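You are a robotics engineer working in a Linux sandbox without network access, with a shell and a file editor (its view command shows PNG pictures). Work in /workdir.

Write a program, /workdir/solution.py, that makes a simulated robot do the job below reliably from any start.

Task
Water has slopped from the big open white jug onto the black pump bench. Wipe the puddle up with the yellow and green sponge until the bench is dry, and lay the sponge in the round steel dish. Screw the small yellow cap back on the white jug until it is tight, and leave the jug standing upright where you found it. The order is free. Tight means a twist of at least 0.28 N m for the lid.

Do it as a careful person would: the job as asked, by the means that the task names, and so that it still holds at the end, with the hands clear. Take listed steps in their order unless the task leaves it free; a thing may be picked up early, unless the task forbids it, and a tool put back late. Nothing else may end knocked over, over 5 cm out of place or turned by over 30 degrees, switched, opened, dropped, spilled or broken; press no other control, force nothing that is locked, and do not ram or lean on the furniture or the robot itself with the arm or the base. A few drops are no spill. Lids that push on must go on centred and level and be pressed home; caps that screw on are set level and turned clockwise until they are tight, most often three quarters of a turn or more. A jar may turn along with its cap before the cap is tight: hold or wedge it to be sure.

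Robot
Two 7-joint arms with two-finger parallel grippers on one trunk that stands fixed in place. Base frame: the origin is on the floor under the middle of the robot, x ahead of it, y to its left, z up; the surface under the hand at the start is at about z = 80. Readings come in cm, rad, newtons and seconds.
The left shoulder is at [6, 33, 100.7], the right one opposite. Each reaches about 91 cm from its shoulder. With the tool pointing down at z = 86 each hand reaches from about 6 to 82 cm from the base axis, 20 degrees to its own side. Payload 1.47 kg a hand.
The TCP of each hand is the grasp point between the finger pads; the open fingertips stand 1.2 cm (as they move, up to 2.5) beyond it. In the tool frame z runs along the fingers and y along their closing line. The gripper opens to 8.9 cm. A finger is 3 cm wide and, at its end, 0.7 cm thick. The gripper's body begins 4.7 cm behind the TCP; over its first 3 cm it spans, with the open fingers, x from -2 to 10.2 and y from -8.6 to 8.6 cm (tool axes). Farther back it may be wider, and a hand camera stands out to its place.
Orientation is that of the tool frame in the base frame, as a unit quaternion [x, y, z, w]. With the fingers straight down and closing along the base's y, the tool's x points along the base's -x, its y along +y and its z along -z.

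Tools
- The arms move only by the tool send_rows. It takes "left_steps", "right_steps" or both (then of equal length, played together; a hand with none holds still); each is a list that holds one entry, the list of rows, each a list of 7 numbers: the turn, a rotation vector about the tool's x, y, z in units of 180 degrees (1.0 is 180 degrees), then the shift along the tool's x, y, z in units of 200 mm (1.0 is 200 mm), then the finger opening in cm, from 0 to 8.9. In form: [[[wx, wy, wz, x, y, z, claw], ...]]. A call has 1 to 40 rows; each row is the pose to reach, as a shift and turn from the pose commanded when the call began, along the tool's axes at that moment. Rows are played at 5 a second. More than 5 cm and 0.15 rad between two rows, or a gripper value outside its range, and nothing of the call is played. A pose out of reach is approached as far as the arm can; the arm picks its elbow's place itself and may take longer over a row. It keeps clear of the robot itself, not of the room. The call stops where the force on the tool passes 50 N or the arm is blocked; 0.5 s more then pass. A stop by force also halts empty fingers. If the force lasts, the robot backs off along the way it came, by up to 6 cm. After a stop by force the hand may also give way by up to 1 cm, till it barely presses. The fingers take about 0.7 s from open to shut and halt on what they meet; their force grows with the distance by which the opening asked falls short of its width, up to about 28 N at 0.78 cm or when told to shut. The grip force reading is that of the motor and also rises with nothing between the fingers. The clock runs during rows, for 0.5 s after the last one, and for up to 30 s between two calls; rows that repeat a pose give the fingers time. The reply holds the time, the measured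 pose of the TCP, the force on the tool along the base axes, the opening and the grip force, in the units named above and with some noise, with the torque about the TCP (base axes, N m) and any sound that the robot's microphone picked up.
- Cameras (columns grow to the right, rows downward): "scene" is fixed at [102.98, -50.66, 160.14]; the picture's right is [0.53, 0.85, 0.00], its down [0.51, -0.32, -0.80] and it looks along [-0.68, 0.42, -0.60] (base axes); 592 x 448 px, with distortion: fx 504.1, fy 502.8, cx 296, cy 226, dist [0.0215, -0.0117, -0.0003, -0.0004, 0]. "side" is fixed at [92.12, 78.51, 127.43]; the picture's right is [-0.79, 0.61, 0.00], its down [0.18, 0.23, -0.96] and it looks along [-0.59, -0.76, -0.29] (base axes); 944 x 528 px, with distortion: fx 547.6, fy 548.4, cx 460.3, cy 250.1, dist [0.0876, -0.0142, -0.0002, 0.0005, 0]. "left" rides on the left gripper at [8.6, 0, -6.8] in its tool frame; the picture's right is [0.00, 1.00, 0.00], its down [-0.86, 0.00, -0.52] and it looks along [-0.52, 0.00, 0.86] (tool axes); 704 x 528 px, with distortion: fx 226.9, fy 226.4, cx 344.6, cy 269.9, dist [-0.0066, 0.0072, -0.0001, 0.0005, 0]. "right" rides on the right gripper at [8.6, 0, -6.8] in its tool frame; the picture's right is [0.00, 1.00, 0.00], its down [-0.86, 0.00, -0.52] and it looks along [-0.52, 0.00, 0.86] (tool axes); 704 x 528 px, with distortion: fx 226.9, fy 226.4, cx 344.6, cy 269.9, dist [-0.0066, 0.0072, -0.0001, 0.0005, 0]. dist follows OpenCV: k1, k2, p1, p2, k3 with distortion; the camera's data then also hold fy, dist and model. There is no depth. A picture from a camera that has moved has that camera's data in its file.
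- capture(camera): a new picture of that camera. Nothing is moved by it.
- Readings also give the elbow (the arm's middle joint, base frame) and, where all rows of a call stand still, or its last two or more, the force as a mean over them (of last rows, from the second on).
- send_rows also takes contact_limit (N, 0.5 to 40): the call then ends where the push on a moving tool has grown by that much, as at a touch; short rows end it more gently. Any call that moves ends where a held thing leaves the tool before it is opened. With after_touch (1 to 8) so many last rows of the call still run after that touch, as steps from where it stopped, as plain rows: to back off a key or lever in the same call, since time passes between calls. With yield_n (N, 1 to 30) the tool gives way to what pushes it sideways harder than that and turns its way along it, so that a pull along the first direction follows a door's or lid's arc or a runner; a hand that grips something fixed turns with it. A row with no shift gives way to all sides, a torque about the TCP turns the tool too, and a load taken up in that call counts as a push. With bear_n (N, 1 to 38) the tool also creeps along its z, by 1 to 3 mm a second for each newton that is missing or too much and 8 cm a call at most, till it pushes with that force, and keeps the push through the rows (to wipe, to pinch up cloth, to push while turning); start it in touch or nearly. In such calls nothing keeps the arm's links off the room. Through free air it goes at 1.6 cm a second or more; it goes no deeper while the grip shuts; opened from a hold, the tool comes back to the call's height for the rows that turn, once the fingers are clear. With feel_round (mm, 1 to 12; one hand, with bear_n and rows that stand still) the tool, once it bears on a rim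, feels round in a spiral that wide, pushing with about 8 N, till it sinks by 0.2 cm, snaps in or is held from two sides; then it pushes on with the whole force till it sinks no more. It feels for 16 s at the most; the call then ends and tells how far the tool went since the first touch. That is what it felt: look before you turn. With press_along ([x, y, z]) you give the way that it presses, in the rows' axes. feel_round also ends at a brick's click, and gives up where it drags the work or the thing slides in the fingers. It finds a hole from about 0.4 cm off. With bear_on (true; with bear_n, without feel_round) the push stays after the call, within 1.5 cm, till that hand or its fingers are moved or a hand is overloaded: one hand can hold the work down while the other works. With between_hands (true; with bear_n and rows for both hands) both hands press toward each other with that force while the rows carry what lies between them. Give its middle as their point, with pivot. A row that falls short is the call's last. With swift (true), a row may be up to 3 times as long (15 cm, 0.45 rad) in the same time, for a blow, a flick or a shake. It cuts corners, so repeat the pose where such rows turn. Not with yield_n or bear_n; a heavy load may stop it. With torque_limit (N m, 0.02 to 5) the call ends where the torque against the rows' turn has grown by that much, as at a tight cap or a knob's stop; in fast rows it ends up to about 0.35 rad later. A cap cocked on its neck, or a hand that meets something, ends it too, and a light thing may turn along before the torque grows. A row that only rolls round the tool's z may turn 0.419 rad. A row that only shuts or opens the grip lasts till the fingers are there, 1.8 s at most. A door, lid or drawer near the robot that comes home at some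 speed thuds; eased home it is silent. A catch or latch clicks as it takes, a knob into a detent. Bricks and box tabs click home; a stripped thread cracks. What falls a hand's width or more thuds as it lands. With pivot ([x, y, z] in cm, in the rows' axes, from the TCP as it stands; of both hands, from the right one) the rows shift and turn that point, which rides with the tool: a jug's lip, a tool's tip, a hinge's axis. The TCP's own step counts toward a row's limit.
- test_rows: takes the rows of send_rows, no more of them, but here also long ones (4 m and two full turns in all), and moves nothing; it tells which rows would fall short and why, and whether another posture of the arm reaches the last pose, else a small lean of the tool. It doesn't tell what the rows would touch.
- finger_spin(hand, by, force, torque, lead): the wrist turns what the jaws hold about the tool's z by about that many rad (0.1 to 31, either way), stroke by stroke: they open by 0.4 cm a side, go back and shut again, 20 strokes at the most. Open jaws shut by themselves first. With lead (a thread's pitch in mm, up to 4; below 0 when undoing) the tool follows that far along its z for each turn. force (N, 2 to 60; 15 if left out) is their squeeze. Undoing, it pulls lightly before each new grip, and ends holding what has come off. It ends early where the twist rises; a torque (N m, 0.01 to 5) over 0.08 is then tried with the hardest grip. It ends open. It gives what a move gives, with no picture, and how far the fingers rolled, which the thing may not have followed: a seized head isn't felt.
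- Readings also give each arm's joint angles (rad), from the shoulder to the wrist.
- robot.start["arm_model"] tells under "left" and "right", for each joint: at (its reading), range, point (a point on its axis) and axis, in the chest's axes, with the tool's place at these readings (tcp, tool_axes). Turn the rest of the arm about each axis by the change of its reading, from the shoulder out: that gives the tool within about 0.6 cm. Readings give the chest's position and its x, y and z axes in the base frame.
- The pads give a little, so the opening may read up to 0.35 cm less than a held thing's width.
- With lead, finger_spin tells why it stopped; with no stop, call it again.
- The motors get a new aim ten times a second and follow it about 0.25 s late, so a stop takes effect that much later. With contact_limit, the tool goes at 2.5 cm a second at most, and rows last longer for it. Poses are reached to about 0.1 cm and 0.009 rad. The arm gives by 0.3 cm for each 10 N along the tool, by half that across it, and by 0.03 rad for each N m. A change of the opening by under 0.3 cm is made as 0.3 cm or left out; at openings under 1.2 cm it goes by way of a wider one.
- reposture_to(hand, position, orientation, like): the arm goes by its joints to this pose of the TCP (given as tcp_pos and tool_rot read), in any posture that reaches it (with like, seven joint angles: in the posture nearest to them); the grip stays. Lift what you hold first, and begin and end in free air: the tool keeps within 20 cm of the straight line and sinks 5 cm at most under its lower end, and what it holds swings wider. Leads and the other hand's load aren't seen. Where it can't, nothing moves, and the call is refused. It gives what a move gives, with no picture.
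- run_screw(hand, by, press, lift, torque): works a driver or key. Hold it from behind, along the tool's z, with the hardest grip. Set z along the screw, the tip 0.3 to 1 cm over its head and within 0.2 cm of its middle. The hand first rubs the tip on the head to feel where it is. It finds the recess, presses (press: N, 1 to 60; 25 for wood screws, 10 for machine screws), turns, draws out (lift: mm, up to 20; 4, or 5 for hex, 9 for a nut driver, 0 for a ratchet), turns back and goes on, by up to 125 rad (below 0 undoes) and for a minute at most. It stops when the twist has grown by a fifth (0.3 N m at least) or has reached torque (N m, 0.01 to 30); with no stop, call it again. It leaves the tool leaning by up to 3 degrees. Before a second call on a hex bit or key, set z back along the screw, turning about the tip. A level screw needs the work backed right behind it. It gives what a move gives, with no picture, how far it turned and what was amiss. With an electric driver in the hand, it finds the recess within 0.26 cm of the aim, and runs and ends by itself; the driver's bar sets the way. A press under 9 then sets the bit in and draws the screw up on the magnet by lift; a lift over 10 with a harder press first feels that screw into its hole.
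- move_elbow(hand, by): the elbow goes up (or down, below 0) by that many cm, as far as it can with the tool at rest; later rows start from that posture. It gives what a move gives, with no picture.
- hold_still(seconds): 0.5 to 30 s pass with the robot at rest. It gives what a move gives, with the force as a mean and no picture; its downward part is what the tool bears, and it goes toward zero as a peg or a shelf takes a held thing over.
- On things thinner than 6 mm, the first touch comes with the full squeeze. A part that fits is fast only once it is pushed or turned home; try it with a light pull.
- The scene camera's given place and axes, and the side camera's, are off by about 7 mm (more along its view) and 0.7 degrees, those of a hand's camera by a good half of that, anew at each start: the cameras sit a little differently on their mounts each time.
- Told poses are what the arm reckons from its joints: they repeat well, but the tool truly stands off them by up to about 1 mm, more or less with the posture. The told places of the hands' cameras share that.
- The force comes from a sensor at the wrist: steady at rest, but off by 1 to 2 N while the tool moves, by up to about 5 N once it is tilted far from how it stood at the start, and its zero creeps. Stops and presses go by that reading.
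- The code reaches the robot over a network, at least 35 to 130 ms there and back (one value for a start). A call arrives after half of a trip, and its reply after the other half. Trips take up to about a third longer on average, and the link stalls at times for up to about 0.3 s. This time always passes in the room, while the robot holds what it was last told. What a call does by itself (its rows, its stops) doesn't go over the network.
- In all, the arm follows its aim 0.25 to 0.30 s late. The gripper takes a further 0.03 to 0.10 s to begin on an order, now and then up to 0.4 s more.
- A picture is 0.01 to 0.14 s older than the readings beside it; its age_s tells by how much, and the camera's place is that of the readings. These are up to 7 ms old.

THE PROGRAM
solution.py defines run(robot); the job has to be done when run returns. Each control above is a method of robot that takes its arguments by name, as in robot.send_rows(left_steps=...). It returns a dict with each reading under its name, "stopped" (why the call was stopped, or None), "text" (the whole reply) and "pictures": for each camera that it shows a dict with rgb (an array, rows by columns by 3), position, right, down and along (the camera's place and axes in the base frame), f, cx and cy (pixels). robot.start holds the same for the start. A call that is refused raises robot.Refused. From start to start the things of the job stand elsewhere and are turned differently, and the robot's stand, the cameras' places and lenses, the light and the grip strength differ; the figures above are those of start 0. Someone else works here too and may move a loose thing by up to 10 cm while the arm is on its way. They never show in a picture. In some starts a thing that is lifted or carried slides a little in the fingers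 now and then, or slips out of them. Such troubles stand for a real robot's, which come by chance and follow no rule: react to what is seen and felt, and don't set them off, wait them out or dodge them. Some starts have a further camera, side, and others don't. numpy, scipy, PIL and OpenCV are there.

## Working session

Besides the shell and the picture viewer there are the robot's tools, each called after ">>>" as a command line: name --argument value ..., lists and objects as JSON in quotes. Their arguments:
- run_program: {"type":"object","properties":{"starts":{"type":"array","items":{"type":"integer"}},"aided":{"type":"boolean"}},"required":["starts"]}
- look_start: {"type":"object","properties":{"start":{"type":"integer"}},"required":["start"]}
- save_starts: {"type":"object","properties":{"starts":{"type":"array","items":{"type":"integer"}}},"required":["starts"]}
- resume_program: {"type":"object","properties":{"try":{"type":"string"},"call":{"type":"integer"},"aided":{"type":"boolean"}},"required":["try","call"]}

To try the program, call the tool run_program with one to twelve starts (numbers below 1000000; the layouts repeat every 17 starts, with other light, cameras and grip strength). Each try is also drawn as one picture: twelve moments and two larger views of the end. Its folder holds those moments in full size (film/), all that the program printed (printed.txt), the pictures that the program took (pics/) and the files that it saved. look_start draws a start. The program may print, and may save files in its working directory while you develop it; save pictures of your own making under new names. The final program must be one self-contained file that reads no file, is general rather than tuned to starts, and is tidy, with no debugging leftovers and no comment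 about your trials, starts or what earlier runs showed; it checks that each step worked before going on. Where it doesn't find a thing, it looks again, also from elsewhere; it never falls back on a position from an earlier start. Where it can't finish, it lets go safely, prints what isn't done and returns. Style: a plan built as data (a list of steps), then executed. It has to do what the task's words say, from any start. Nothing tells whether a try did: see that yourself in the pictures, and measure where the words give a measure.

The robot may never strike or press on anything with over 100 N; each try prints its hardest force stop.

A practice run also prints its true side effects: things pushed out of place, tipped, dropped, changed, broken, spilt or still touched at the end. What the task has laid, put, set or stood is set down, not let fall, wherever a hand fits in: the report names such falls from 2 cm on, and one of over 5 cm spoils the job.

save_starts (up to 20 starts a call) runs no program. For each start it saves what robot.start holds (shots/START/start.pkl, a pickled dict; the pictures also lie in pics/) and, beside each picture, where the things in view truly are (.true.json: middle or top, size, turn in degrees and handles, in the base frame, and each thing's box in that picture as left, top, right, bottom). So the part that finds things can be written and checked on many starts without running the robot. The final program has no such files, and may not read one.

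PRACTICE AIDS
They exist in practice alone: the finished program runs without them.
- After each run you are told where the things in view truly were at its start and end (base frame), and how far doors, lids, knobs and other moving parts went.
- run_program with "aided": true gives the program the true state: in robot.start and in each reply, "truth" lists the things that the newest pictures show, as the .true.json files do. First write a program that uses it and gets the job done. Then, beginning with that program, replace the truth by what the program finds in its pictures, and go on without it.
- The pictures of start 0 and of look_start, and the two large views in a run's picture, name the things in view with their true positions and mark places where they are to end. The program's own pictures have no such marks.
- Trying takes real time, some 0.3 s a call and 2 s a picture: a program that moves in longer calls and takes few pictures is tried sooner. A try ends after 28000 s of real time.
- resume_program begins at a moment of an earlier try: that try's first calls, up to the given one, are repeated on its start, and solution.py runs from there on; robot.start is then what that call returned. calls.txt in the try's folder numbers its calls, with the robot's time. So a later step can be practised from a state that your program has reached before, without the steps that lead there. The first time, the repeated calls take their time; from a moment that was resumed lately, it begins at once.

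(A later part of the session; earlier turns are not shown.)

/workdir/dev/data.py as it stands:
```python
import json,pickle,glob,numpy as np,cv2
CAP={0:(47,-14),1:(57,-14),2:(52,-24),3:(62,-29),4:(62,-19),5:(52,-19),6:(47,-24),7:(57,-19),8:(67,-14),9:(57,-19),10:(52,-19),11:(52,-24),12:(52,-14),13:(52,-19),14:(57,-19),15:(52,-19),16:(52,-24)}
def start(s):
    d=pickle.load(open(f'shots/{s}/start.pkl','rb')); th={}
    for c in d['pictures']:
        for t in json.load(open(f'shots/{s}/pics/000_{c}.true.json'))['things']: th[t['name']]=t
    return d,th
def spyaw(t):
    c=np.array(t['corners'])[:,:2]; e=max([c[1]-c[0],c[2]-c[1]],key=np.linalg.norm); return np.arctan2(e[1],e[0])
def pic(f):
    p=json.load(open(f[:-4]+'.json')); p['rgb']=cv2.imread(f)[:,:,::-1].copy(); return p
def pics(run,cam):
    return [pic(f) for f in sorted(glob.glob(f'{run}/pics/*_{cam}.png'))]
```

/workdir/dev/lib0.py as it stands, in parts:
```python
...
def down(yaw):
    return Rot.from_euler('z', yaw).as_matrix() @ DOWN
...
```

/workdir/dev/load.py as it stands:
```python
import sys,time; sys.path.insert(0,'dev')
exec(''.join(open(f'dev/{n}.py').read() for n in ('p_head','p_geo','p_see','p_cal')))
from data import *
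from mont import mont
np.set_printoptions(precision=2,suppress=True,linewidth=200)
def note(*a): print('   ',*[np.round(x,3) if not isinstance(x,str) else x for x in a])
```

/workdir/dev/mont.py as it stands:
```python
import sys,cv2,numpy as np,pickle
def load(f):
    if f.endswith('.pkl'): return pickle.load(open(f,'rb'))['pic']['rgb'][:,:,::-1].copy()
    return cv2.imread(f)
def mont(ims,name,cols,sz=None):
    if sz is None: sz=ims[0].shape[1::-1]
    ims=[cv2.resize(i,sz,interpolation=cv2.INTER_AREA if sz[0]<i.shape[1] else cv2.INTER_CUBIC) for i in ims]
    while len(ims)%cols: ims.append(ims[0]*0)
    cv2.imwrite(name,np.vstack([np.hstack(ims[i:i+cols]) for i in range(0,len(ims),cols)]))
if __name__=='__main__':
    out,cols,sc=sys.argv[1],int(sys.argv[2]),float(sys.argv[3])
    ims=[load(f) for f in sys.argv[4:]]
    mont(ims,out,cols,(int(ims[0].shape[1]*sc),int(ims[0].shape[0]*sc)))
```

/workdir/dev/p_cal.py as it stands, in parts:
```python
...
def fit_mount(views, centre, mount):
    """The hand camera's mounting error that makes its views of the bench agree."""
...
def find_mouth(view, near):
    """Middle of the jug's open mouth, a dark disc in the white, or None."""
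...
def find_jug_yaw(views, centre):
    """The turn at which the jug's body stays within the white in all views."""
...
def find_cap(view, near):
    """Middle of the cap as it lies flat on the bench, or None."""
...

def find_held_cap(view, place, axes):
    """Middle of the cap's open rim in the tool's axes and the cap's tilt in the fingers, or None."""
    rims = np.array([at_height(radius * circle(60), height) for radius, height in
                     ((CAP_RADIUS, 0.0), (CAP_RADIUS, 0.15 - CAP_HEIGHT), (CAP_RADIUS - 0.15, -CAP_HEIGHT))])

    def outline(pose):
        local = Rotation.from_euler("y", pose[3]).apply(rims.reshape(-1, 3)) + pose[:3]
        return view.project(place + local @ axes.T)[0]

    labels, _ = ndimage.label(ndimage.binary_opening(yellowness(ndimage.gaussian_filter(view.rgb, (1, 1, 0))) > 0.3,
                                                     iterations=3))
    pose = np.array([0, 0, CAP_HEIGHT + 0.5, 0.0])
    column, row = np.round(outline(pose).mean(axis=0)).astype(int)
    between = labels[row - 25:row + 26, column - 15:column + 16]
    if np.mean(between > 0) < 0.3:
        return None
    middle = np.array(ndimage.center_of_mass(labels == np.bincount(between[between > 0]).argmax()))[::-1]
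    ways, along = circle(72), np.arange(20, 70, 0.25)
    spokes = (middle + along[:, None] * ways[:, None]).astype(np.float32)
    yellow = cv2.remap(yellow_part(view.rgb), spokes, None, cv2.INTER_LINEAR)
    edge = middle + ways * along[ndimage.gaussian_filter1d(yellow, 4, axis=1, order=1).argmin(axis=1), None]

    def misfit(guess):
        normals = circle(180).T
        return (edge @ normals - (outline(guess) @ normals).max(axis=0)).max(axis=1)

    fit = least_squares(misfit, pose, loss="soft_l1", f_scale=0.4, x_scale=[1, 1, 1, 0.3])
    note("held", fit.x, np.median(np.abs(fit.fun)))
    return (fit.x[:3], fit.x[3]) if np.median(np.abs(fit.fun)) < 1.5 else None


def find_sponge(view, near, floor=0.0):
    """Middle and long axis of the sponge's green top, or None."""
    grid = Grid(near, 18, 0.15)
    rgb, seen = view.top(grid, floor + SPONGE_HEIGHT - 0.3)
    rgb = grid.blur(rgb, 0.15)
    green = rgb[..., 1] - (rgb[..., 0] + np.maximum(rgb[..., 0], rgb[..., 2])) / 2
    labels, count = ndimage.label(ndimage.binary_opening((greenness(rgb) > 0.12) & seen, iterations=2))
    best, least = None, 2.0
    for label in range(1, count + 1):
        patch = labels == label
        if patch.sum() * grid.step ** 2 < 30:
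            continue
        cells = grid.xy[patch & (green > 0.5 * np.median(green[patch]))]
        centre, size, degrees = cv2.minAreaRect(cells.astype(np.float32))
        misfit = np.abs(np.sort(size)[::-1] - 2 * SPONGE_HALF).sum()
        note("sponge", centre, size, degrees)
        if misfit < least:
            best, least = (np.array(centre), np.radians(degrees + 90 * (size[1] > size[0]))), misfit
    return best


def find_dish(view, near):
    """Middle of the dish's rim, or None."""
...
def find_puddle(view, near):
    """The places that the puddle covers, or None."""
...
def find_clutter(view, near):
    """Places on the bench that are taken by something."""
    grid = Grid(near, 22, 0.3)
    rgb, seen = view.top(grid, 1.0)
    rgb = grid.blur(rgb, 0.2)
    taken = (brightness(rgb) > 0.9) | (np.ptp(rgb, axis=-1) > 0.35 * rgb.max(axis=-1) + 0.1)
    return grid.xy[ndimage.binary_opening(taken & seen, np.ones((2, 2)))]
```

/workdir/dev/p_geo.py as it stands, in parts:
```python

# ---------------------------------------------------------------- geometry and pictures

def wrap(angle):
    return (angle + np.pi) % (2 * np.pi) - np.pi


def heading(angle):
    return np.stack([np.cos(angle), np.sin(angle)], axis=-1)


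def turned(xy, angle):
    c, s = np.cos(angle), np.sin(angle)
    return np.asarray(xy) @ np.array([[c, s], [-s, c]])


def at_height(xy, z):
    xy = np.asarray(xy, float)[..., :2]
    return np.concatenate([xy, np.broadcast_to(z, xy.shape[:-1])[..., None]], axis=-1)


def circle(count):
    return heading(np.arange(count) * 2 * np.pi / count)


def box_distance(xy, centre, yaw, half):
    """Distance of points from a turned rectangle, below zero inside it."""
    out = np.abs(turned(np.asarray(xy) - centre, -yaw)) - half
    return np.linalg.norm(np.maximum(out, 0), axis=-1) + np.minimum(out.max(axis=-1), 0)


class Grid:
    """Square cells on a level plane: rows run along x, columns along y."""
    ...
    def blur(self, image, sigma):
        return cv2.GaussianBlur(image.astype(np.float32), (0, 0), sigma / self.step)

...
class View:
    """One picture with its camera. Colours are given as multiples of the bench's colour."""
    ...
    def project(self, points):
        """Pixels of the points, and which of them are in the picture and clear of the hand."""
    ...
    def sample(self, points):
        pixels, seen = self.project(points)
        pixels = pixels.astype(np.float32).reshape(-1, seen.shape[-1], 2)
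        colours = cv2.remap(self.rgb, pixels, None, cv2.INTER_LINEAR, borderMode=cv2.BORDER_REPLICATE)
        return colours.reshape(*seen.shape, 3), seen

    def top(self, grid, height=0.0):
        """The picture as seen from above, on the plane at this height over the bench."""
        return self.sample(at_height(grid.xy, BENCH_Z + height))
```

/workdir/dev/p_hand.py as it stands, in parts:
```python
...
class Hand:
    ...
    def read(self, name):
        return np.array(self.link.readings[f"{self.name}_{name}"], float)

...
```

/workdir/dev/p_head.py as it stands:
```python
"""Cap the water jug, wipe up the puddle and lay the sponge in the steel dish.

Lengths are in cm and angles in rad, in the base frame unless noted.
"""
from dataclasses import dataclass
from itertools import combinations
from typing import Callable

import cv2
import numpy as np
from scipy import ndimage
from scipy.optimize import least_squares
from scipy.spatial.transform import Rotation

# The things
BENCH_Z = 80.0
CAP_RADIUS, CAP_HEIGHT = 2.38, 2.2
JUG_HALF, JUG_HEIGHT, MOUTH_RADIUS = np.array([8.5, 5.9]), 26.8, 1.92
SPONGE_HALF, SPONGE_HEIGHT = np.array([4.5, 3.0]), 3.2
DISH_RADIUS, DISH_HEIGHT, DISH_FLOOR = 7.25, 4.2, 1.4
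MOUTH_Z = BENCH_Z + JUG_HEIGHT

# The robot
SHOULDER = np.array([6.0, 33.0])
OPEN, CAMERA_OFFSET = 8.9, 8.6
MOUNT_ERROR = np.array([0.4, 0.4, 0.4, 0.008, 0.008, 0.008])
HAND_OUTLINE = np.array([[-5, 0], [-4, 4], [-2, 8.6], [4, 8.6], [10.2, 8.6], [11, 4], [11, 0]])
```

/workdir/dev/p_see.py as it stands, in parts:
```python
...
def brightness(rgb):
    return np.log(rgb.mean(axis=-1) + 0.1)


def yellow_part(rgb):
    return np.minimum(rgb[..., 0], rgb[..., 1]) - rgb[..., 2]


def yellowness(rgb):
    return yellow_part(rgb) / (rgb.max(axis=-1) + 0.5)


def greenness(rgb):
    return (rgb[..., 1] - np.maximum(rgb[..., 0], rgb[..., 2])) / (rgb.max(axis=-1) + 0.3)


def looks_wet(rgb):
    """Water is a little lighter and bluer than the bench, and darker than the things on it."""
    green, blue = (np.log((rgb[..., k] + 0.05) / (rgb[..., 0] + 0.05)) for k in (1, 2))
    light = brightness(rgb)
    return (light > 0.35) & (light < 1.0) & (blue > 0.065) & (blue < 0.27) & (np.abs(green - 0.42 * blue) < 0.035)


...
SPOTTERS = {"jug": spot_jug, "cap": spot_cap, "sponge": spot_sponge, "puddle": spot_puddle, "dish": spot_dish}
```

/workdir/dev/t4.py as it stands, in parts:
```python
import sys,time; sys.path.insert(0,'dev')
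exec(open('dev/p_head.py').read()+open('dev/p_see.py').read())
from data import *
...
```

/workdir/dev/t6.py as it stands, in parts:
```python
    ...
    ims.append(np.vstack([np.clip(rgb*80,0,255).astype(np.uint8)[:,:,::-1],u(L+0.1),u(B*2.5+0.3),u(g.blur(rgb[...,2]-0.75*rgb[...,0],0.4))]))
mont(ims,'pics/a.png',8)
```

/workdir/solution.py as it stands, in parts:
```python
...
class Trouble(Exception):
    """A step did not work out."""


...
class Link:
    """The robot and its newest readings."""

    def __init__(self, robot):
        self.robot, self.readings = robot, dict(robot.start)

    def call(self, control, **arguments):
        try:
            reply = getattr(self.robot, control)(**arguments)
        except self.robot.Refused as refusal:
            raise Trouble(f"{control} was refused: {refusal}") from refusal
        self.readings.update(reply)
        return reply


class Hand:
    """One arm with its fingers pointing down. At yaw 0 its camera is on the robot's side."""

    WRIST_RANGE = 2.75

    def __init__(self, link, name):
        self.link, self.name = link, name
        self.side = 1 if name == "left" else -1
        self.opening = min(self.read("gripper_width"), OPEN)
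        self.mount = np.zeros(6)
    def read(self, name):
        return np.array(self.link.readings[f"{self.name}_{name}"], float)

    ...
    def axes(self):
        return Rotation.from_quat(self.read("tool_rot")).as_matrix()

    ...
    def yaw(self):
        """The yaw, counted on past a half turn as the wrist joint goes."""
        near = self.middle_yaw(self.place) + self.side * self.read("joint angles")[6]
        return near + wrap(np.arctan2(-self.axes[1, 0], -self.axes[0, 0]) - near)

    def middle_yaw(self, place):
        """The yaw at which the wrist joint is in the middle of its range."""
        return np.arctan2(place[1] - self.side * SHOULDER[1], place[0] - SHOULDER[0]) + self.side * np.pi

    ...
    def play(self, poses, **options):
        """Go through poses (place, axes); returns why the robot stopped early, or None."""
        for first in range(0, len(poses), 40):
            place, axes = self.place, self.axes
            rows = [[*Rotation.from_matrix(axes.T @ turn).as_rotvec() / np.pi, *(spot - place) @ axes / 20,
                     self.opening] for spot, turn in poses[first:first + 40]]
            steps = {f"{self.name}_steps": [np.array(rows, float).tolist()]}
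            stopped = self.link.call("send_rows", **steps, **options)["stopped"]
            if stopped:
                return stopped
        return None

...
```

```bash
cd /workdir; cat > dev/t9.py <<'E'
exec(open('dev/load.py').read())
for s in (1,5):
    L=pickle.load(open(f'runs/009_start{s}/log.pkl','rb'))
    for tag,p,T,pl,ax in L: print(tag,(p['position']-pl)@ax,(p['along']@ax).round(4)*100,p['age_s'])
M=np.array([[0,1,0],[-np.cos(.5434),0,-np.sin(.5434)],[-np.sin(.5434),0,np.cos(.5434)]]).T
for f in ('01_right_held','02_right_held','03_right_over','04_right_over','05_right_touch'):
    d=pickle.load(open(f'runs/003_start0/shot_{f}.pkl','rb')); r=d['read']
    v=View(d['pic'],True); t0=time.time()
    ax=v.told_axes@M.T; pl=v.told_place-ax@[8.66,0,-6.75]
    print(f,pl,[(t['centre'],t['tilt']) for t in r['truth'] if t['name']=='lid'])
    find_held_cap(v,pl,ax)
    if 'over' in f: find_mouth(v,[49,-43.])
for s in (1,5,6,10):
    L=pickle.load(open(f'runs/009_start{s}/log.pkl','rb')); d,th=start(s)
    print(s,th['steel parts dish']['centre'],th['sponge']['centre'])
    for tag,p,T,pl,ax in L:
        v=View(p,True)
        if tag=='dish': find_dish(v,np.array(th['steel parts dish']['centre'][:2])+2)
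        if tag=='sp': find_sponge(v,np.array(th['sponge']['centre'][:2])+2)
        if tag[:3]=='pud':
            c=find_puddle(v,np.array(CAP[s])+[-3,24]); print('    pud',len(c)*0.04,c.min(0),c.max(0))
E
python dev/t9.py
```

```text
jug [ 8.63 -0.03 -6.77] [-51.76   0.23  85.57] 0.031
jug [ 8.61 -0.02 -6.76] [-51.71  -0.07  85.59] 0.053
cap [ 8.65 -0.01 -6.72] [-51.95   0.    85.45] 0.05
cap [ 8.66  0.   -6.75] [-51.8    0.11  85.54] 0.029
caplow [ 8.65 -0.04 -6.77] [-51.88   0.01  85.49] 0.054
pud [ 8.84  0.03 -6.6 ] [-51.78   0.06  85.55] 0.053
sp [ 8.81 -0.05 -6.59] [-51.63  -0.14  85.64] 0.031
pudlow [ 8.81  0.09 -6.6 ] [-51.67  -0.19  85.62] 0.039
dish [ 8.85  0.04 -6.59] [-51.77  -0.1   85.56] 0.035
dish [ 8.81  0.02 -6.59] [-51.66   0.    85.62] 0.054
jug [ 8.65  0.05 -6.74] [-51.75   0.1   85.56] 0.043
jug [ 8.63  0.   -6.73] [-51.94  -0.1   85.46] 0.054
cap [ 8.63 -0.04 -6.76] [-51.8   -0.02  85.54] 0.042
cap [ 8.61  0.03 -6.74] [-51.95   0.02  85.44] 0.04
caplow [ 8.62 -0.06 -6.75] [-51.82   0.03  85.52] 0.039
pud [ 8.62  0.13 -6.72] [-51.64  -0.06  85.63] 0.028
sp [ 8.59 -0.06 -6.74] [-51.71  -0.03  85.58] 0.05
pudlow [ 8.6   0.08 -6.73] [-51.59  -0.05  85.66] 0.034
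dish [ 8.55  0.03 -6.7 ] [-51.58   0.07  85.67] 0.05
dish [ 8.56  0.02 -6.71] [-51.6    0.    85.66] 0.033
01_right_held [ 46.95 -14.03  82.8 ] [([47.0, -14.0, 81.1], 1)]
    held [-0.56 -0.55  2.99 -0.11] 0.673
02_right_held [ 46.97 -13.96  95.02] [([47.0, -13.9, 93.3], 0)]
    held [-0.62 -0.6   3.03 -0.13] 0.505
03_right_over [ 49.51 -43.77 115.96] [([49.5, -43.8, 114.3], 0)]
    held [-0.37 -0.52  2.85 -0.04] 0.34
    mouth [ 48.71 -43.86] 0.972 1.924 0.903
04_right_over [ 49.33 -43.75 110.98] [([49.3, -43.8, 109.3], 0)]
    held [-0.35 -0.51  2.82 -0.03] 0.343
    mouth [ 48.51 -43.61] 0.691 1.865 0.472
05_right_touch [ 49.31 -43.77 108.01] [([49.3, -43.8, 106.3], 0)]
    held [-0.41 -0.52  2.87 -0.06] 0.404
1 [54.4, 29.1, 82.1] [42.3, -4.6, 81.6]
    pud 52.64 [49.6  5. ] [57.8 14.4]
    sponge [42.35 -4.96] [9.38 6.48] 55.008
    pud 52.28 [49.8  5.4] [57.6 14.6]
    dish [54.15 29.6 ] [53.99 28.95] 7.429 0.986
    dish [53.9 29.1] [53.85 28.81] 7.321 1.0
5 [47.2, 36.3, 82.1] [51.8, -8.2, 81.6]
    pud 54.24 [45.4  0. ] [53.4  9.6]
    sponge [51.98 -8.03] [9.53 6.49] 77.276
    pud 53.88 [45.2  0.2] [53.2  9.6]
    dish [47.45 36.8 ] [47.28 36.36] 7.525 0.972
    dish [47.2  36.55] [47.23 36.38] 7.514 1.0
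6 [49.0, 28.9, 82.1] [32.1, -17.9, 81.6]
    pud 50.480000000000004 [40. -5.] [47.8  4.4]
    sponge [ 32.3  -18.21] [6.43 9.42] 15.255
    pud 52.800000000000004 [40.2 -4.8] [48.   4.4]
    dish [49.   29.15] [48.94 28.65] 7.479 1.0
    dish [48.5  28.65] [48.86 28.64] 7.409 1.0
10 [42.2, 50.6, 82.1] [51.4, -8.3, 81.6]
    pud 55.36 [45.4  0.8] [53.6 10.4]
    sponge [51.12 -7.97] [6.68 9.76] 22.834
    pud 53.92 [45.2  0.6] [53.2 10.2]
    dish [42.45 51.35] [41.81 51.04] 7.816 0.972
    dish [42.2 51.1] [42.   51.16] 7.922 0.972
```

```bash
cd /workdir; cat > dev/t10.py <<'E'
exec(open('dev/load.py').read())
M=np.array([[0,1,0],[-np.cos(.5434),0,-np.sin(.5434)],[-np.sin(.5434),0,np.cos(.5434)]]).T
src=open('dev/p_cal.py').read()
exec(src[src.index('def find_held_cap'):src.index('def find_sponge')].replace('    note("held"','    global DBG; DBG=edge,outline(fit.x)\n    note("held"'))
ims=[]
for f in ('01_right_held','02_right_held','03_right_over','05_right_touch'):
    d=pickle.load(open(f'runs/003_start0/shot_{f}.pkl','rb')); r=d['read']
    v=View(d['pic'],True); t0=time.time()
    ax=v.told_axes@M.T; pl=v.told_place-ax@[8.66,0,-6.75]
    find_held_cap(v,pl,ax)
    im=cv2.resize(d['pic']['rgb'][270:400,275:395,::-1],None,fx=4,fy=4,interpolation=cv2.INTER_CUBIC); im0=im.copy()
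    for P,c in zip(DBG,((0,0,255),(255,0,0))):
        for p in P: cv2.circle(im,tuple(((p-[275,270]+.5)*4).astype(int).tolist()),1,c,-1)
    ims.append(np.vstack([im0,im]))
mont(ims,'pics/a.png',4)
E
python dev/t10.py
```

```text
    held [-0.56 -0.55  2.99 -0.11] 0.673
    held [-0.62 -0.6   3.03 -0.13] 0.505
    held [-0.37 -0.52  2.85 -0.04] 0.34
    held [-0.41 -0.52  2.87 -0.06] 0.404
```

View /workdir/pics/a.png

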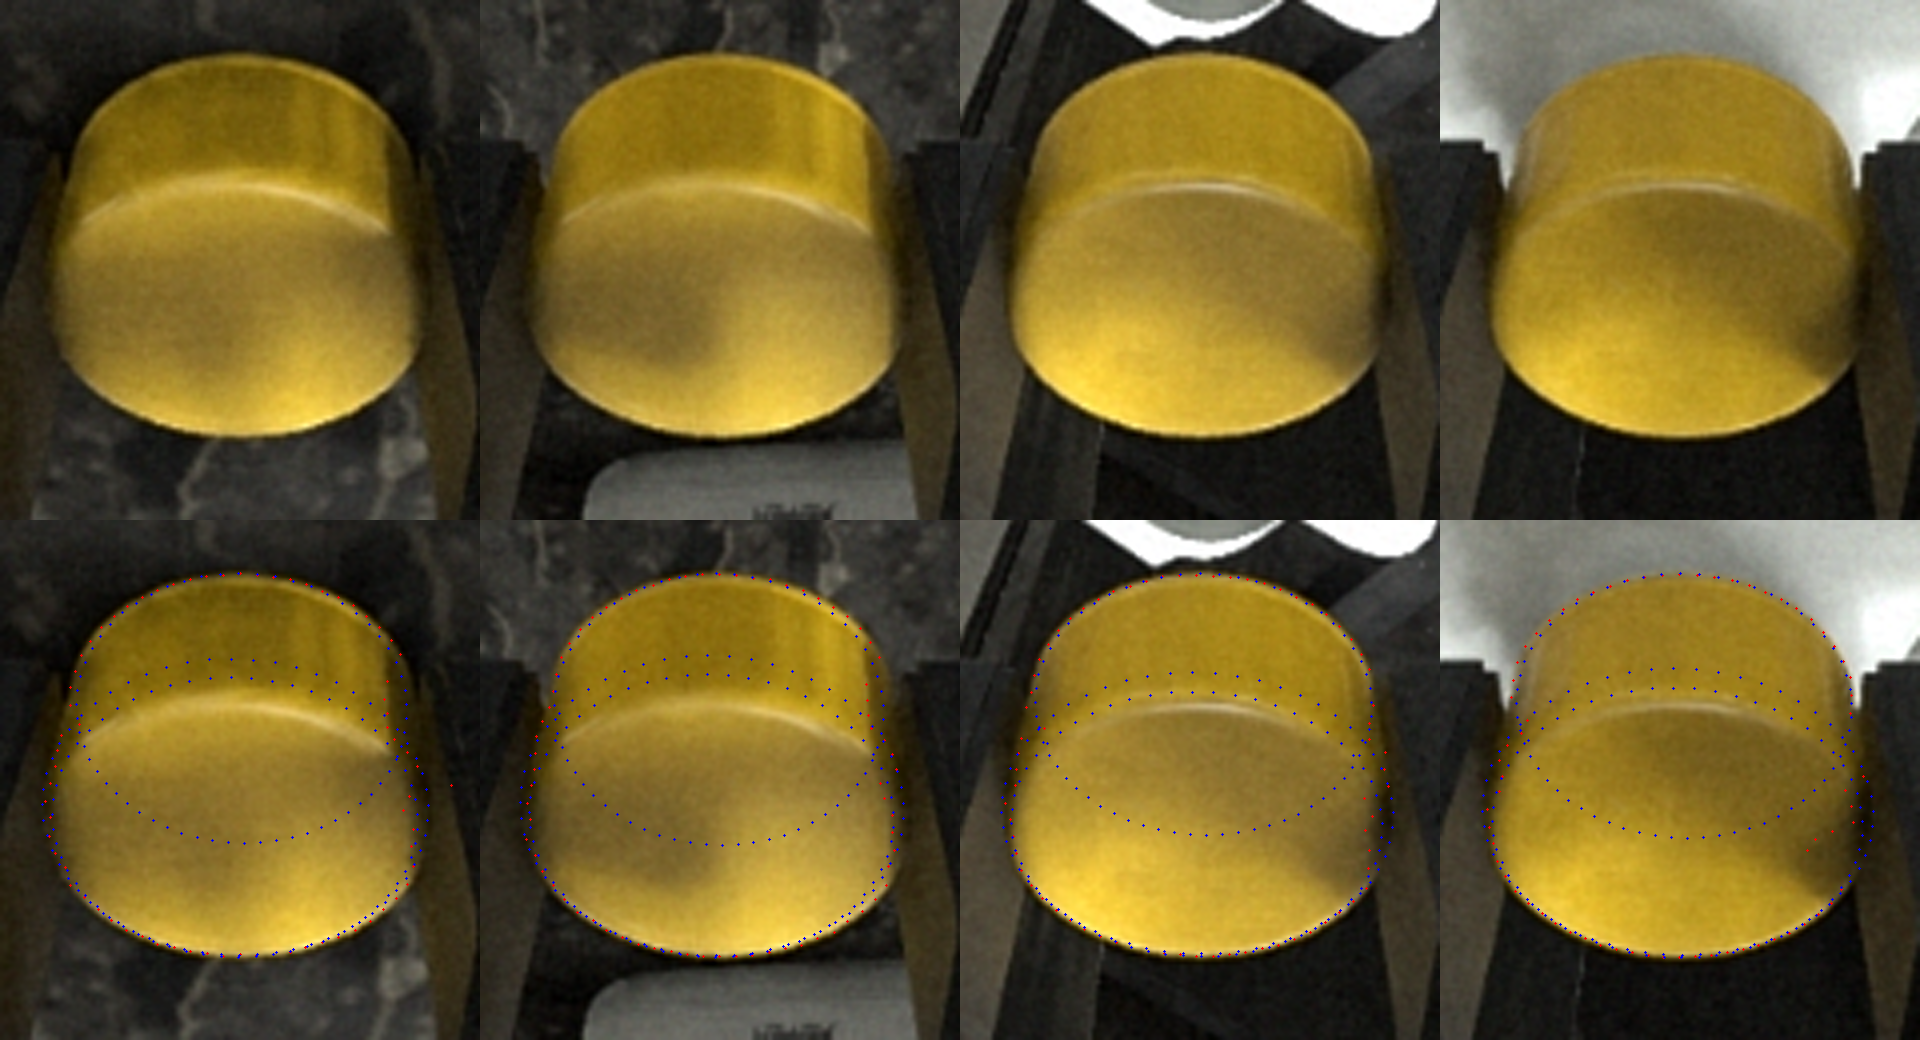

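```bash
cd /workdir; python - <<'E'
s=open('dev/p_cal.py').read()
a=s.index('def find_held_cap'); b=s.index('def find_sponge')
s=s[:a]+'''def find_held_cap(view, place, axes):
    """Middle of the cap's open rim in the tool's axes, from its outline between the fingers, or None."""
    rims = np.concatenate([at_height(radius * circle(60), height) for radius, height in
                           ((CAP_RADIUS, 0.0), (CAP_RADIUS, 0.15 - CAP_HEIGHT), (CAP_RADIUS - 0.15, -CAP_HEIGHT))])

    def outline(offset):
        return view.project(place + (rims + offset) @ axes.T)[0]

    yellow = yellowness(ndimage.gaussian_filter(view.rgb, (1, 1, 0))) > 0.3
    labels, _ = ndimage.label(ndimage.binary_opening(yellow, iterations=3))
    usual = np.array([0, 0, CAP_GRASP_Z - BENCH_Z])
    column, row = np.round(outline(usual).mean(axis=0)).astype(int)
    between = labels[row - 25:row + 26, column - 15:column + 16]
    if np.mean(between > 0) < 0.3:
        return None
    middle = np.array(ndimage.center_of_mass(labels == np.bincount(between[between > 0]).argmax()))[::-1]
    ways, along = circle(96), np.arange(25, 70, 0.25)
    ways = ways[np.abs(ways[:, 1]) > 0.6]
    spokes = (middle + along[:, None] * ways[:, None]).astype(np.float32)
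    fall = ndimage.gaussian_filter1d(cv2.remap(yellow_part(view.rgb), spokes, None, cv2.INTER_LINEAR), 4, order=1)
    edge, normals = middle + ways * along[fall.argmin(axis=1), None], circle(180).T
    fit = least_squares(lambda offset: (edge @ normals - (outline(offset) @ normals).max(axis=0)).max(axis=1),
                        usual, loss="soft_l1", f_scale=0.4)
    note("held", fit.x, np.median(np.abs(fit.fun)))
    return fit.x if np.median(np.abs(fit.fun)) < 1.5 else None


def find_held_sponge(view, place, axes):
    """How far the sponge's middle lies from the TCP along the tool's x, or None."""
    along = np.arange(-9, 9, 0.1)
    strip = at_height(np.stack(np.meshgrid(along, np.linspace(-1, 1, 9), indexing="ij"), axis=-1), 0.2)
    green = greenness(view.sample(place + strip @ axes.T)[0].mean(axis=1)) > 0.12
    ends = along[ndimage.binary_opening(green, iterations=3)]
    note("held sponge", ends[[0, -1]] if len(ends) else 0)
    return ends[-1] - SPONGE_HALF[0] if len(ends) > 40 else None


'''+s[b:]
s+='''

def find_remains(view, puddle):
    """Places in and round the wiped puddle that still look wet or glint."""
    grid = Grid(puddle.mean(axis=0), 14, 0.15)
    rgb, seen = view.top(grid)
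    rgb = grid.blur(rgb, 0.15)
    within = cKDTree(puddle).query(grid.xy)[0] < 1.5
    glint = (brightness(rgb) > 1.0) & (rgb[..., 2] > rgb[..., 0])
    note("remains", [(m & within).sum() * grid.step ** 2 for m in (looks_wet(rgb), glint, ~seen)])
    return grid.xy[ndimage.binary_opening((looks_wet(rgb) | glint | ~seen) & within, iterations=2)]
'''
open('dev/p_cal.py','w').write(s)
s=open('dev/p_head.py').read()
s=s.replace("from scipy.spatial.transform","from scipy.spatial import cKDTree\nfrom scipy.spatial.transform")
s+='''
# Heights of the TCP
CAP_GRASP_Z, SPONGE_GRASP_Z = BENCH_Z + 2.75, BENCH_Z + SPONGE_HEIGHT
LOW_Z, HIGH_Z, MOUTH_VIEW_Z = BENCH_Z + 12, MOUTH_Z + 6, MOUTH_Z + 9.5

# The cap
CAP_SET_Z, CAP_TIGHT_Z = MOUTH_Z - 1.57, MOUTH_Z - 1.85
TIGHT_TWIST = 0.45
'''
open('dev/p_head.py','w').write(s)
E
cat > dev/p_hand.py <<'E'


# ---------------------------------------------------------------- moving

class Trouble(Exception):
    """A step did not work out."""


def pointing_down(yaw):
    return Rotation.from_euler("z", yaw).as_matrix() @ np.diag([-1.0, 1.0, -1.0])


def tool_to_bench(xy, yaw):
    """Level offsets along the tool's x and y as offsets in the base frame."""
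    return turned(np.asarray(xy)[..., :2] * [-1, 1], yaw)


def spread(corners, step=4.0, turn=0.14):
    """Poses (x, y, z, yaw) from the first corner through the others, close enough to be rows."""
    poses = []
    for start, end in zip(corners, corners[1:]):
        change = np.subtract(end, start)
        count = int(np.ceil(max(np.linalg.norm(change[:3]) / step, abs(change[3]) / turn) - 0.02))
        poses += [start + change * (k + 1) / count for k in range(count)]
    return np.array(poses or [corners[-1]], float)


class Link:
    """The robot and its newest readings."""

    def __init__(self, robot):
        self.robot, self.readings = robot, dict(robot.start)

    def call(self, control, **arguments):
        try:
            reply = getattr(self.robot, control)(**arguments)
        except self.robot.Refused as refusal:
            raise Trouble(f"{control} was refused: {refusal}") from refusal
        self.readings.update(reply)
        return reply

    def picture(self, camera):
        return self.call("capture", camera=camera)["pictures"][camera]


class Hand:
    """One arm with its fingers pointing down. At yaw 0 its camera is on the robot's side."""

    WRIST_RANGE = 2.75

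    def __init__(self, link, name):
        self.link, self.name = link, name
        self.side = 1 if name == "left" else -1
        self.shoulder = SHOULDER * [1, self.side]
        self.opening = OPEN
        self.mount = np.zeros(6)

    def read(self, name):
        return np.array(self.link.readings[f"{self.name}_{name}"], float)

    @property
    def place(self):
        return self.read("tcp_pos")

    @property
    def axes(self):
        return Rotation.from_quat(self.read("tool_rot")).as_matrix()

    @property
    def yaw(self):
        """The yaw, counted on past a half turn as the wrist joint goes."""
        near = self.middle_yaw(self.place) + self.side * self.read("joint angles")[6]
        return near + wrap(np.arctan2(-self.axes[1, 0], -self.axes[0, 0]) - near)

    @property
    def pose(self):
        return np.append(self.place, self.yaw)

    def middle_yaw(self, place):
        """The yaw at which the wrist joint is in the middle of its range."""
        away = place[:2] - self.shoulder
        return np.arctan2(away[1], away[0]) + self.side * np.pi

    def home_yaw(self, place):
        """The usable yaw that brings the camera nearest to the robot."""
        return self.middle_yaw(place) - self.side * self.WRIST_RANGE

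    def usable_yaws(self, place, yaws):
        middle = self.middle_yaw(place)
        yaws = middle + wrap(np.asarray(yaws, float) - middle)
        return yaws[np.abs(yaws - middle) <= self.WRIST_RANGE]

    def ceiling(self, place):
        """The greatest height at which the fingers can still point straight down."""
        out = np.linalg.norm(np.asarray(place)[..., :2] - self.shoulder, axis=-1) - 7.6
        return 74 + np.sqrt(np.maximum(64 ** 2 - out ** 2, 0))

    def reaches(self, place):
        return self.ceiling(place) >= LOW_Z

    def play(self, poses, rest=0, **options):
        """Go through the poses and rest in the last; returns why the robot stopped early, or None."""
        poses = list(poses) + rest * [poses[-1]]
        for first in range(0, len(poses), 40):
            place, axes = self.place, self.axes
            rows = [[*Rotation.from_matrix(axes.T @ pointing_down(pose[3])).as_rotvec() / np.pi,
                     *(pose[:3] - place) @ axes / 20, self.opening] for pose in poses[first:first + 40]]
            steps = {f"{self.name}_steps": [np.array(rows, float).tolist()]}
            stopped = self.link.call("send_rows", **steps, **options)["stopped"]
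            if stopped:
                return stopped
        return None

    def follow(self, poses, rest=2):
        """A move through free air."""
        stopped = self.play(poses, rest)
        if stopped or np.linalg.norm(self.place - poses[-1][:3]) > 1.0:
            raise Trouble(f"the {self.name} hand did not reach {np.round(poses[-1][:3], 1)}: {stopped}")

    def move(self, xy, z, yaw=None, step=4.0):
        self.follow(spread([self.pose, [*xy[:2], z, self.yaw if yaw is None else yaw]], step))

    def rise(self, z, step=3.0):
        z = min(z, self.ceiling(self.place))
        if self.place[2] < z - 0.3:
            self.move(self.place, z, step=step)

    def lower(self, xy, z, force, step=0.4):
        """Down to this height; returns whether something was touched on the way."""
        return self.play(spread([self.pose, [*xy[:2], z, self.yaw]], step), rest=1, contact_limit=force) is not None

    def hold(self, rows=3, **options):
        steps = {f"{self.name}_steps": [rows * [[0.0] * 6 + [float(self.opening)]]]}
        return self.link.call("send_rows", **steps, **options)["stopped"]

    def grip(self, opening):
        self.opening = opening
        self.hold()

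    def look(self):
        return View(self.link.picture(self.name), True, self.mount)

    def calibrate(self, views, centre):
        self.mount = fit_mount(views, centre, self.mount)
        note("mount", self.name, self.mount)
E
cat > dev/p_job.py <<'E'


# ---------------------------------------------------------------- the job

class Job:
    """What is known about the bench, and the actions on it."""

    PARKS = {"left": (30, 38, 122), "right": (28, -40, 124)}
    LOOKOUTS = (((38, 14, 124), (38, -22, 124)), ((46, 42, 118), (44, -48, 120)), ((52, 16, 114), (54, -18, 114)))

    def __init__(self, robot):
        self.link = Link(robot)
        self.left, self.right = Hand(self.link, "left"), Hand(self.link, "right")
        self.overview = [View(robot.start["pictures"][name], name != "scene") for name in ("left", "right", "scene")]
        self.places = {name: spot(self.overview) for name, spot in SPOTTERS.items()}
        self.jug_yaw = None
        self.cap_offset = self.puddle = None
        self.cap_set = self.cap_tight = self.dry = self.sponge_laid = False

    # ---- getting about

    def other(self, hand):
        return self.left if hand is self.right else self.right

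    def jug_clearance(self, pose):
        """The gap between the jug and a hand in this pose."""
        if self.places["jug"] is None or pose[2] > HIGH_Z - 1:
            return np.inf
        outline = pose[:2] + tool_to_bench(np.vstack([HAND_OUTLINE, HAND_OUTLINE * [1, -1]]), pose[3])
        half = JUG_HALF if self.jug_yaw is not None else JUG_HALF.max() + 2
        return box_distance(outline, self.places["jug"], self.jug_yaw or 0.0, half).min()

    def travel(self, hand, xy, z, yaw, over=LOW_Z, step=4.0):
        """Up, across and down, by the lowest way that keeps clear of the jug."""
        start, goal = hand.pose, np.array([*xy[:2], min(z, hand.ceiling(xy)), yaw])
        needed = min(3.0, self.jug_clearance(start), self.jug_clearance(goal)) - 0.2
        for height in (over, HIGH_Z):
            up, above = start.copy(), goal.copy()
            for pose in (up, above):
                pose[2] = max(pose[2], min(height, hand.ceiling(pose)))
            for between in ([], [[*above[:3], up[3]]], [[*up[:3], above[3]]]):
                across = spread([up, *between, above], 0.7 * step if min(up[2], above[2]) < height else step)
                across[:, 2] = np.minimum(np.maximum(across[:, 2], height), hand.ceiling(across))
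                poses = spread([start, up, *across, goal], step + 0.5)
                if min(map(self.jug_clearance, poses)) >= needed:
                    return hand.follow(poses)
        raise Trouble(f"the {hand.name} hand has no clear way past the jug")

    def park(self, hand):
        place = np.array(self.PARKS[hand.name], float)
        if np.linalg.norm(hand.place - place) > 3:
            self.travel(hand, place, place[2], hand.home_yaw(place), over=HIGH_Z)

    def place_of(self, name):
        """Where a thing was last seen; if it is lost, it is looked for from several places."""
        for lookouts in self.LOOKOUTS:
            if self.places[name] is not None:
                break
            for hand in (self.left, self.right):
                self.park(hand)
            views = [View(self.link.picture("scene"), False)]
            for hand, place in zip((self.left, self.right), np.array(lookouts, float)):
                self.travel(hand, place, place[2], hand.home_yaw(place), over=HIGH_Z)
                views.append(hand.look())
                self.park(hand)
            self.places[name] = SPOTTERS[name](views)
        if self.places[name] is None:
            raise Trouble(f"the {name} is nowhere to be seen")
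        return self.places[name]

    def found(self, name, place):
        """Note where a close look found a thing; returns how far that is from where it was expected."""
        expected, self.places[name] = self.places[name], place
        if place is None:
            raise Trouble(f"the {name} is not to be seen where it was")
        return np.linalg.norm(place - expected)

    def best_yaw(self, hand, xy, yaws, merit=lambda yaw: 0.0):
        """The usable yaw for work at the bench that keeps the hand clearest of the jug."""
        def worth(yaw):
            room = min(self.jug_clearance(np.array([*xy, LOW_Z, yaw])), 5.0)
            return room + merit(yaw) - 0.1 * abs(yaw - hand.home_yaw(xy))

        return max(hand.usable_yaws(xy, yaws), key=worth)

    # ---- the cap

    def measure_jug(self):
        hand, views = self.right, []
        self.place_of("jug")
        self.park(self.left)
        for z, turn in ((MOUTH_VIEW_Z + 2, 0.0), (MOUTH_VIEW_Z, -1.2)):
            yaw = hand.home_yaw(self.places["jug"]) + turn
            self.travel(hand, self.places["jug"] + 4 * heading(yaw), z, yaw, over=HIGH_Z)
            views.append(hand.look())
            self.found("jug", find_mouth(views[-1], self.places["jug"]))
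        self.jug_views = views
        self.jug_yaw = find_jug_yaw(views + self.overview[:2], self.places["jug"])

    def pick_cap(self):
        hand = self.right
        cap = self.place_of("cap")
        self.park(self.left)
        hand.opening = 7.0
        every_way = np.arange(36) * np.pi / 18
        for _ in range(4):
            if not hand.reaches(cap):
                raise Trouble("the cap is out of reach")
            self.travel(hand, cap, BENCH_Z + 24, self.best_yaw(hand, cap, every_way))
            high = hand.look()
            self.found("cap", find_cap(high, cap))
            cap = self.places["cap"]
            clutter = find_clutter(high, cap)
            clutter = clutter[np.linalg.norm(clutter - cap, axis=1) > CAP_RADIUS + 1.0]

            def finger_room(yaw):
                gaps = [box_distance(clutter, cap + tool_to_bench([0, side], yaw), yaw, [1.6, 0.8]) for side in (-4.2, 4.2)]
                return 3 * np.min(gaps, initial=1.5)

            yaw = self.best_yaw(hand, cap, every_way, finger_room)
            note("cap yaw", yaw, finger_room(yaw) / 3, self.jug_clearance(np.array([*cap, LOW_Z, yaw])))
            self.travel(hand, cap, BENCH_Z + 9, yaw)
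            low = hand.look()
            hand.calibrate(self.jug_views + [high, low], cap)
            moved = self.found("cap", find_cap(low, cap))
            cap = self.places["cap"]
            if moved < 1.5:
                break
        else:
            raise Trouble("the cap does not stay in one place")
        self.places["jug"] = find_mouth(self.jug_views[-1], self.places["jug"])
        hand.move(cap, CAP_GRASP_Z + 3)
        if hand.lower(cap, CAP_GRASP_Z, 5):
            raise Trouble("the fingers met something on the way down to the cap")
        hand.grip(0.0)
        note("width", hand.read("gripper_width"), hand.read("gripper_force"), hand.place, hand.read("joint angles"))
        if abs(hand.read("gripper_width") - 2 * CAP_RADIUS) > 0.35:
            hand.grip(7.0)
            raise Trouble("the fingers did not close on the cap")
        self.cap_offset = find_held_cap(hand.look(), hand.place, hand.axes)
        hand.rise(LOW_Z)
        find_held_cap(hand.look(), hand.place, hand.axes)

    def holds_cap(self):
        return self.right.opening == 0 and abs(self.right.read("gripper_width") - 2 * CAP_RADIUS) < 0.35

    def set_cap(self):
        hand, jug = self.right, self.places["jug"]
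        yaw = hand.home_yaw(jug)
        mouths = []
        for turn in (-np.pi / 2, 0):
            self.travel(hand, jug, MOUTH_VIEW_Z, yaw + turn, over=HIGH_Z, step=3.0)
            view = hand.look()
            offset = find_held_cap(view, hand.place, hand.axes)
            self.found("jug", find_mouth(view, jug))
            mouths.append(self.places["jug"])
        if offset is None:
            raise Trouble("the cap is not in the fingers")
        jug = self.places["jug"] = np.mean(mouths, axis=0)
        slide = offset - self.cap_offset
        note("slide", slide)
        hand.move(jug, MOUTH_Z + 2.75 + 0.8, yaw)
        self.twist_zero = hand.read("moment")[2]
        touched = hand.lower(jug, CAP_SET_Z + 2.75 - 0.6, 4, step=0.25)
        note("set", touched, hand.place, hand.read("contact_force"), hand.read("moment"))
        hand.look()
        if not touched or hand.place[2] > CAP_SET_Z + 2.75 + 0.4:
            raise Trouble("the cap did not go on the neck")
        self.cap_set = True

    def screw_cap(self):
        hand = self.right
        start = hand.yaw
        while True:
            twist = hand.read("moment")[2] - self.twist_zero
            note("twist", start - hand.yaw, twist, hand.place, hand.read("contact_force"))
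            if twist >= TIGHT_TWIST:
                break
            angle = 0.8 if twist < 0.15 else np.clip(TIGHT_TWIST + 0.03 - twist, 0.04, 0.12)
            if hand.yaw - angle < hand.middle_yaw(hand.place) - hand.WRIST_RANGE - 0.1:
                raise Trouble("out of range")
            hand.play(spread([hand.pose, hand.pose - [0, 0, 0, angle]], turn=0.08), rest=2, bear_n=10, torque_limit=0.2)
        hand.look()
        hand.grip(7.0)
        hand.rise(MOUTH_VIEW_Z)
        hand.look()
        self.cap_tight = True

    # ---- the sponge

    def outline_puddle(self):
        hand, views = self.left, []
        puddle = self.place_of("puddle")
        self.park(self.right)
        for z, turn, aside in ((BENCH_Z + 30, 0.0, -6.0), (BENCH_Z + 18, 0.9, 2.0)):
            yaw = hand.home_yaw(puddle) + turn
            self.travel(hand, puddle + aside * heading(yaw), z, yaw)
            views.append(hand.look())
        hand.calibrate(views, puddle)
        self.puddle = find_puddle(views[-1], puddle)
        self.found("puddle", None if self.puddle is None else self.puddle.mean(axis=0))
        self.puddle_views = views

    def pick_sponge(self):
        hand = self.left
        sponge = self.place_of("sponge")
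        self.park(self.right)
        hand.opening = OPEN
        if not hand.reaches(sponge):
            raise Trouble("the sponge is out of reach")
        self.travel(hand, sponge, BENCH_Z + 22, self.best_yaw(hand, sponge, np.arange(36) * np.pi / 18))
        for _ in range(5):
            sponge, along = find_sponge(hand.look(), sponge) or (None, None)
            self.found("sponge", sponge)
            if not hand.reaches(sponge):
                raise Trouble("the sponge is out of reach")
            yaw = self.best_yaw(hand, sponge, [along, along + np.pi])
            if np.linalg.norm(hand.place - [*sponge, BENCH_Z + 10]) < 1.5 and abs(hand.yaw - yaw) < 0.2:
                break
            self.travel(hand, sponge, BENCH_Z + 10, yaw, over=BENCH_Z + 10)
        else:
            raise Trouble("the sponge does not stay in one place")
        note("sponge yaw", yaw, self.jug_clearance(np.array([*sponge, LOW_Z, yaw])))
        hand.move(sponge, SPONGE_GRASP_Z + 2.5, yaw)
        if hand.lower(sponge, SPONGE_GRASP_Z, 4):
            raise Trouble("the fingers met something on the way down to the sponge")
        hand.grip(4.6)
        note("width", hand.read("gripper_width"), hand.read("gripper_force"), hand.place, hand.read("joint angles"))
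        hand.rise(LOW_Z)

    def holds_sponge(self):
        hand = self.left
        return hand.opening < 5 and find_held_sponge(hand.look(), hand.place, hand.axes) is not None

    def wipe(self):
        hand = self.left
        wet = self.puddle
        centre = wet.mean(axis=0)
        clutter = find_clutter(self.puddle_views[0], centre)
        clutter = clutter[np.linalg.norm(clutter - self.places["sponge"], axis=1) > 7]

        def room(yaw):
            local = turned(wet - centre, -yaw)
            return np.min(box_distance(clutter, centre, yaw, np.abs(local).max(axis=0) + [1.5, 5.0]), initial=2.0)

        yaw = self.best_yaw(hand, centre, np.arange(36) * np.pi / 18, room)
        note("wipe yaw", yaw, room(yaw))
        for _ in range(3):
            local = turned(wet - centre, -yaw)
            low, high = local.min(axis=0), local.max(axis=0)
            lanes = np.sort([min(low[0] + 3.0, (low[0] + high[0]) / 2), max(high[0] - 3.0, (low[0] + high[0]) / 2)])
            ends = (low[1] + high[1]) / 2 + max((high[1] - low[1]) / 2, 2.5) * np.array([-1, 1])
            corners = centre + turned([[lanes[0], ends[0]], [lanes[0], ends[1]], [lanes[1], ends[1]], [lanes[1], ends[0]],
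                                       [lanes[0], ends[0]], [lanes[0], ends[1]], [lanes[1], ends[1]], [lanes[1], ends[0]]], yaw)
            self.travel(hand, corners[0], SPONGE_GRASP_Z + 2, yaw, step=3.0)
            touched = hand.lower(corners[0], SPONGE_GRASP_Z - 0.4, 3, step=0.3)
            note("touch", touched, hand.place)
            find_held_sponge(hand.look(), hand.place, hand.axes)
            for corner in corners[1:]:
                stopped = hand.play(spread([hand.pose, [*corner, hand.place[2], yaw]], 1.0), bear_n=5)
                note("wipe", hand.place, hand.read("contact_force"), str(stopped))
            self.travel(hand, centre + 5 * heading(yaw), BENCH_Z + 16, yaw, step=3.0)
            view = hand.look()
            find_held_sponge(view, hand.place, hand.axes)
            wet = find_remains(view, self.puddle)
            note("left wet", len(wet))
            if not len(wet):
                self.dry = True
                return

    def lay_sponge(self):
        hand = self.left
        dish = self.place_of("dish")
        for z in (BENCH_Z + 26, BENCH_Z + 13):
            self.travel(hand, dish, z, hand.home_yaw(dish), step=3.0)
            view = hand.look()
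            self.found("dish", find_dish(view, dish))
            dish = self.places["dish"]
        offset = find_held_sponge(view, hand.place, hand.axes)
        if offset is None:
            raise Trouble("the sponge is not in the fingers")
        spot = dish - tool_to_bench([offset, 0], hand.yaw)
        hand.move(spot, SPONGE_GRASP_Z + DISH_HEIGHT + 1.5)
        touched = hand.lower(spot, SPONGE_GRASP_Z + DISH_FLOOR - 0.5, 2.5, step=0.4)
        note("dish touch", touched, hand.place)
        hand.grip(7.5)
        hand.rise(BENCH_Z + 20)
        sponge, _ = find_sponge(hand.look(), dish, DISH_FLOOR) or (None, None)
        self.found("sponge", sponge)
        self.sponge_laid = np.linalg.norm(sponge - dish) < 2.0


def run(robot):
    job = Job(robot)
    note("places", *job.places.values())
    for steps in ((job.measure_jug, job.pick_cap, job.set_cap, job.screw_cap),
                  (job.outline_puddle, job.pick_sponge, job.wipe, job.lay_sponge)):
        try:
            for step in steps:
                note("==", step.__name__, job.link.readings["clock"])
                step()
        except Trouble as trouble:
            print("TROUBLE", trouble)
            for hand in (job.left, job.right):
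                hand.rise(HIGH_Z)
            job.link.picture("scene")
    job.park(job.left); job.park(job.right)
    print("END", job.cap_tight, job.dry, job.sponge_laid, job.link.readings["clock"])
E
cat > dev/p_dbg.py <<'E'


import builtins, time as _time
_LOG = open("log.txt", "w")
def note(*a):
    np.set_printoptions(precision=3, suppress=True, linewidth=220)
    builtins.print(*[x if isinstance(x, str) or x is None else np.round(np.asarray(x, float), 3) for x in a], file=_LOG, flush=True)
def print(*a):
    builtins.print(*a); builtins.print(*a, file=_LOG, flush=True)
_call = Link.call
_count = [0]
_last = {}
def call(self, control, **arguments):
    reply = _call(self, control, **arguments)
    _count[0] += 1
    if control == "capture":
        T = [(t["name"][:6], t["centre"], t.get("yaw"), t.get("tilt")) for t in reply.get("truth", []) if t["name"] in ("lid", "sponge", "water jug", "steel parts dish")]
        new = [t for t in T if _last.get(t[0]) != t]
        _last.update({t[0]: t for t in T})
        h = arguments["camera"]
        builtins.print(f"  [{_count[0]}] pic {h}", self.readings.get(h + "_tcp_pos"), *new, file=_LOG, flush=True)
    else:
        extra = [l for l in reply["text"].splitlines() if "sound" in l.lower() or "hear" in l.lower()]
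        if reply["stopped"] or extra:
            builtins.print(f"  [{_count[0]}] t={reply['clock']}", str(reply["stopped"])[:150], *extra, file=_LOG, flush=True)
    return reply
Link.call = call
E
cat > build.sh <<'E'
#!/bin/sh
cd /workdir/dev
if [ "$1" = final ]; then
  cat p_head.py p_geo.py p_see.py p_cal.py p_hand.py p_job.py | grep -v '^ *note(' > ../solution.py
else
  cat p_head.py p_geo.py p_see.py p_cal.py p_hand.py p_job.py p_dbg.py > ../solution.py
fi
python -m py_compile ../solution.py && wc -l ../solution.py
E
chmod +x build.sh; ./build.sh
```

```text
939 ../solution.py
```

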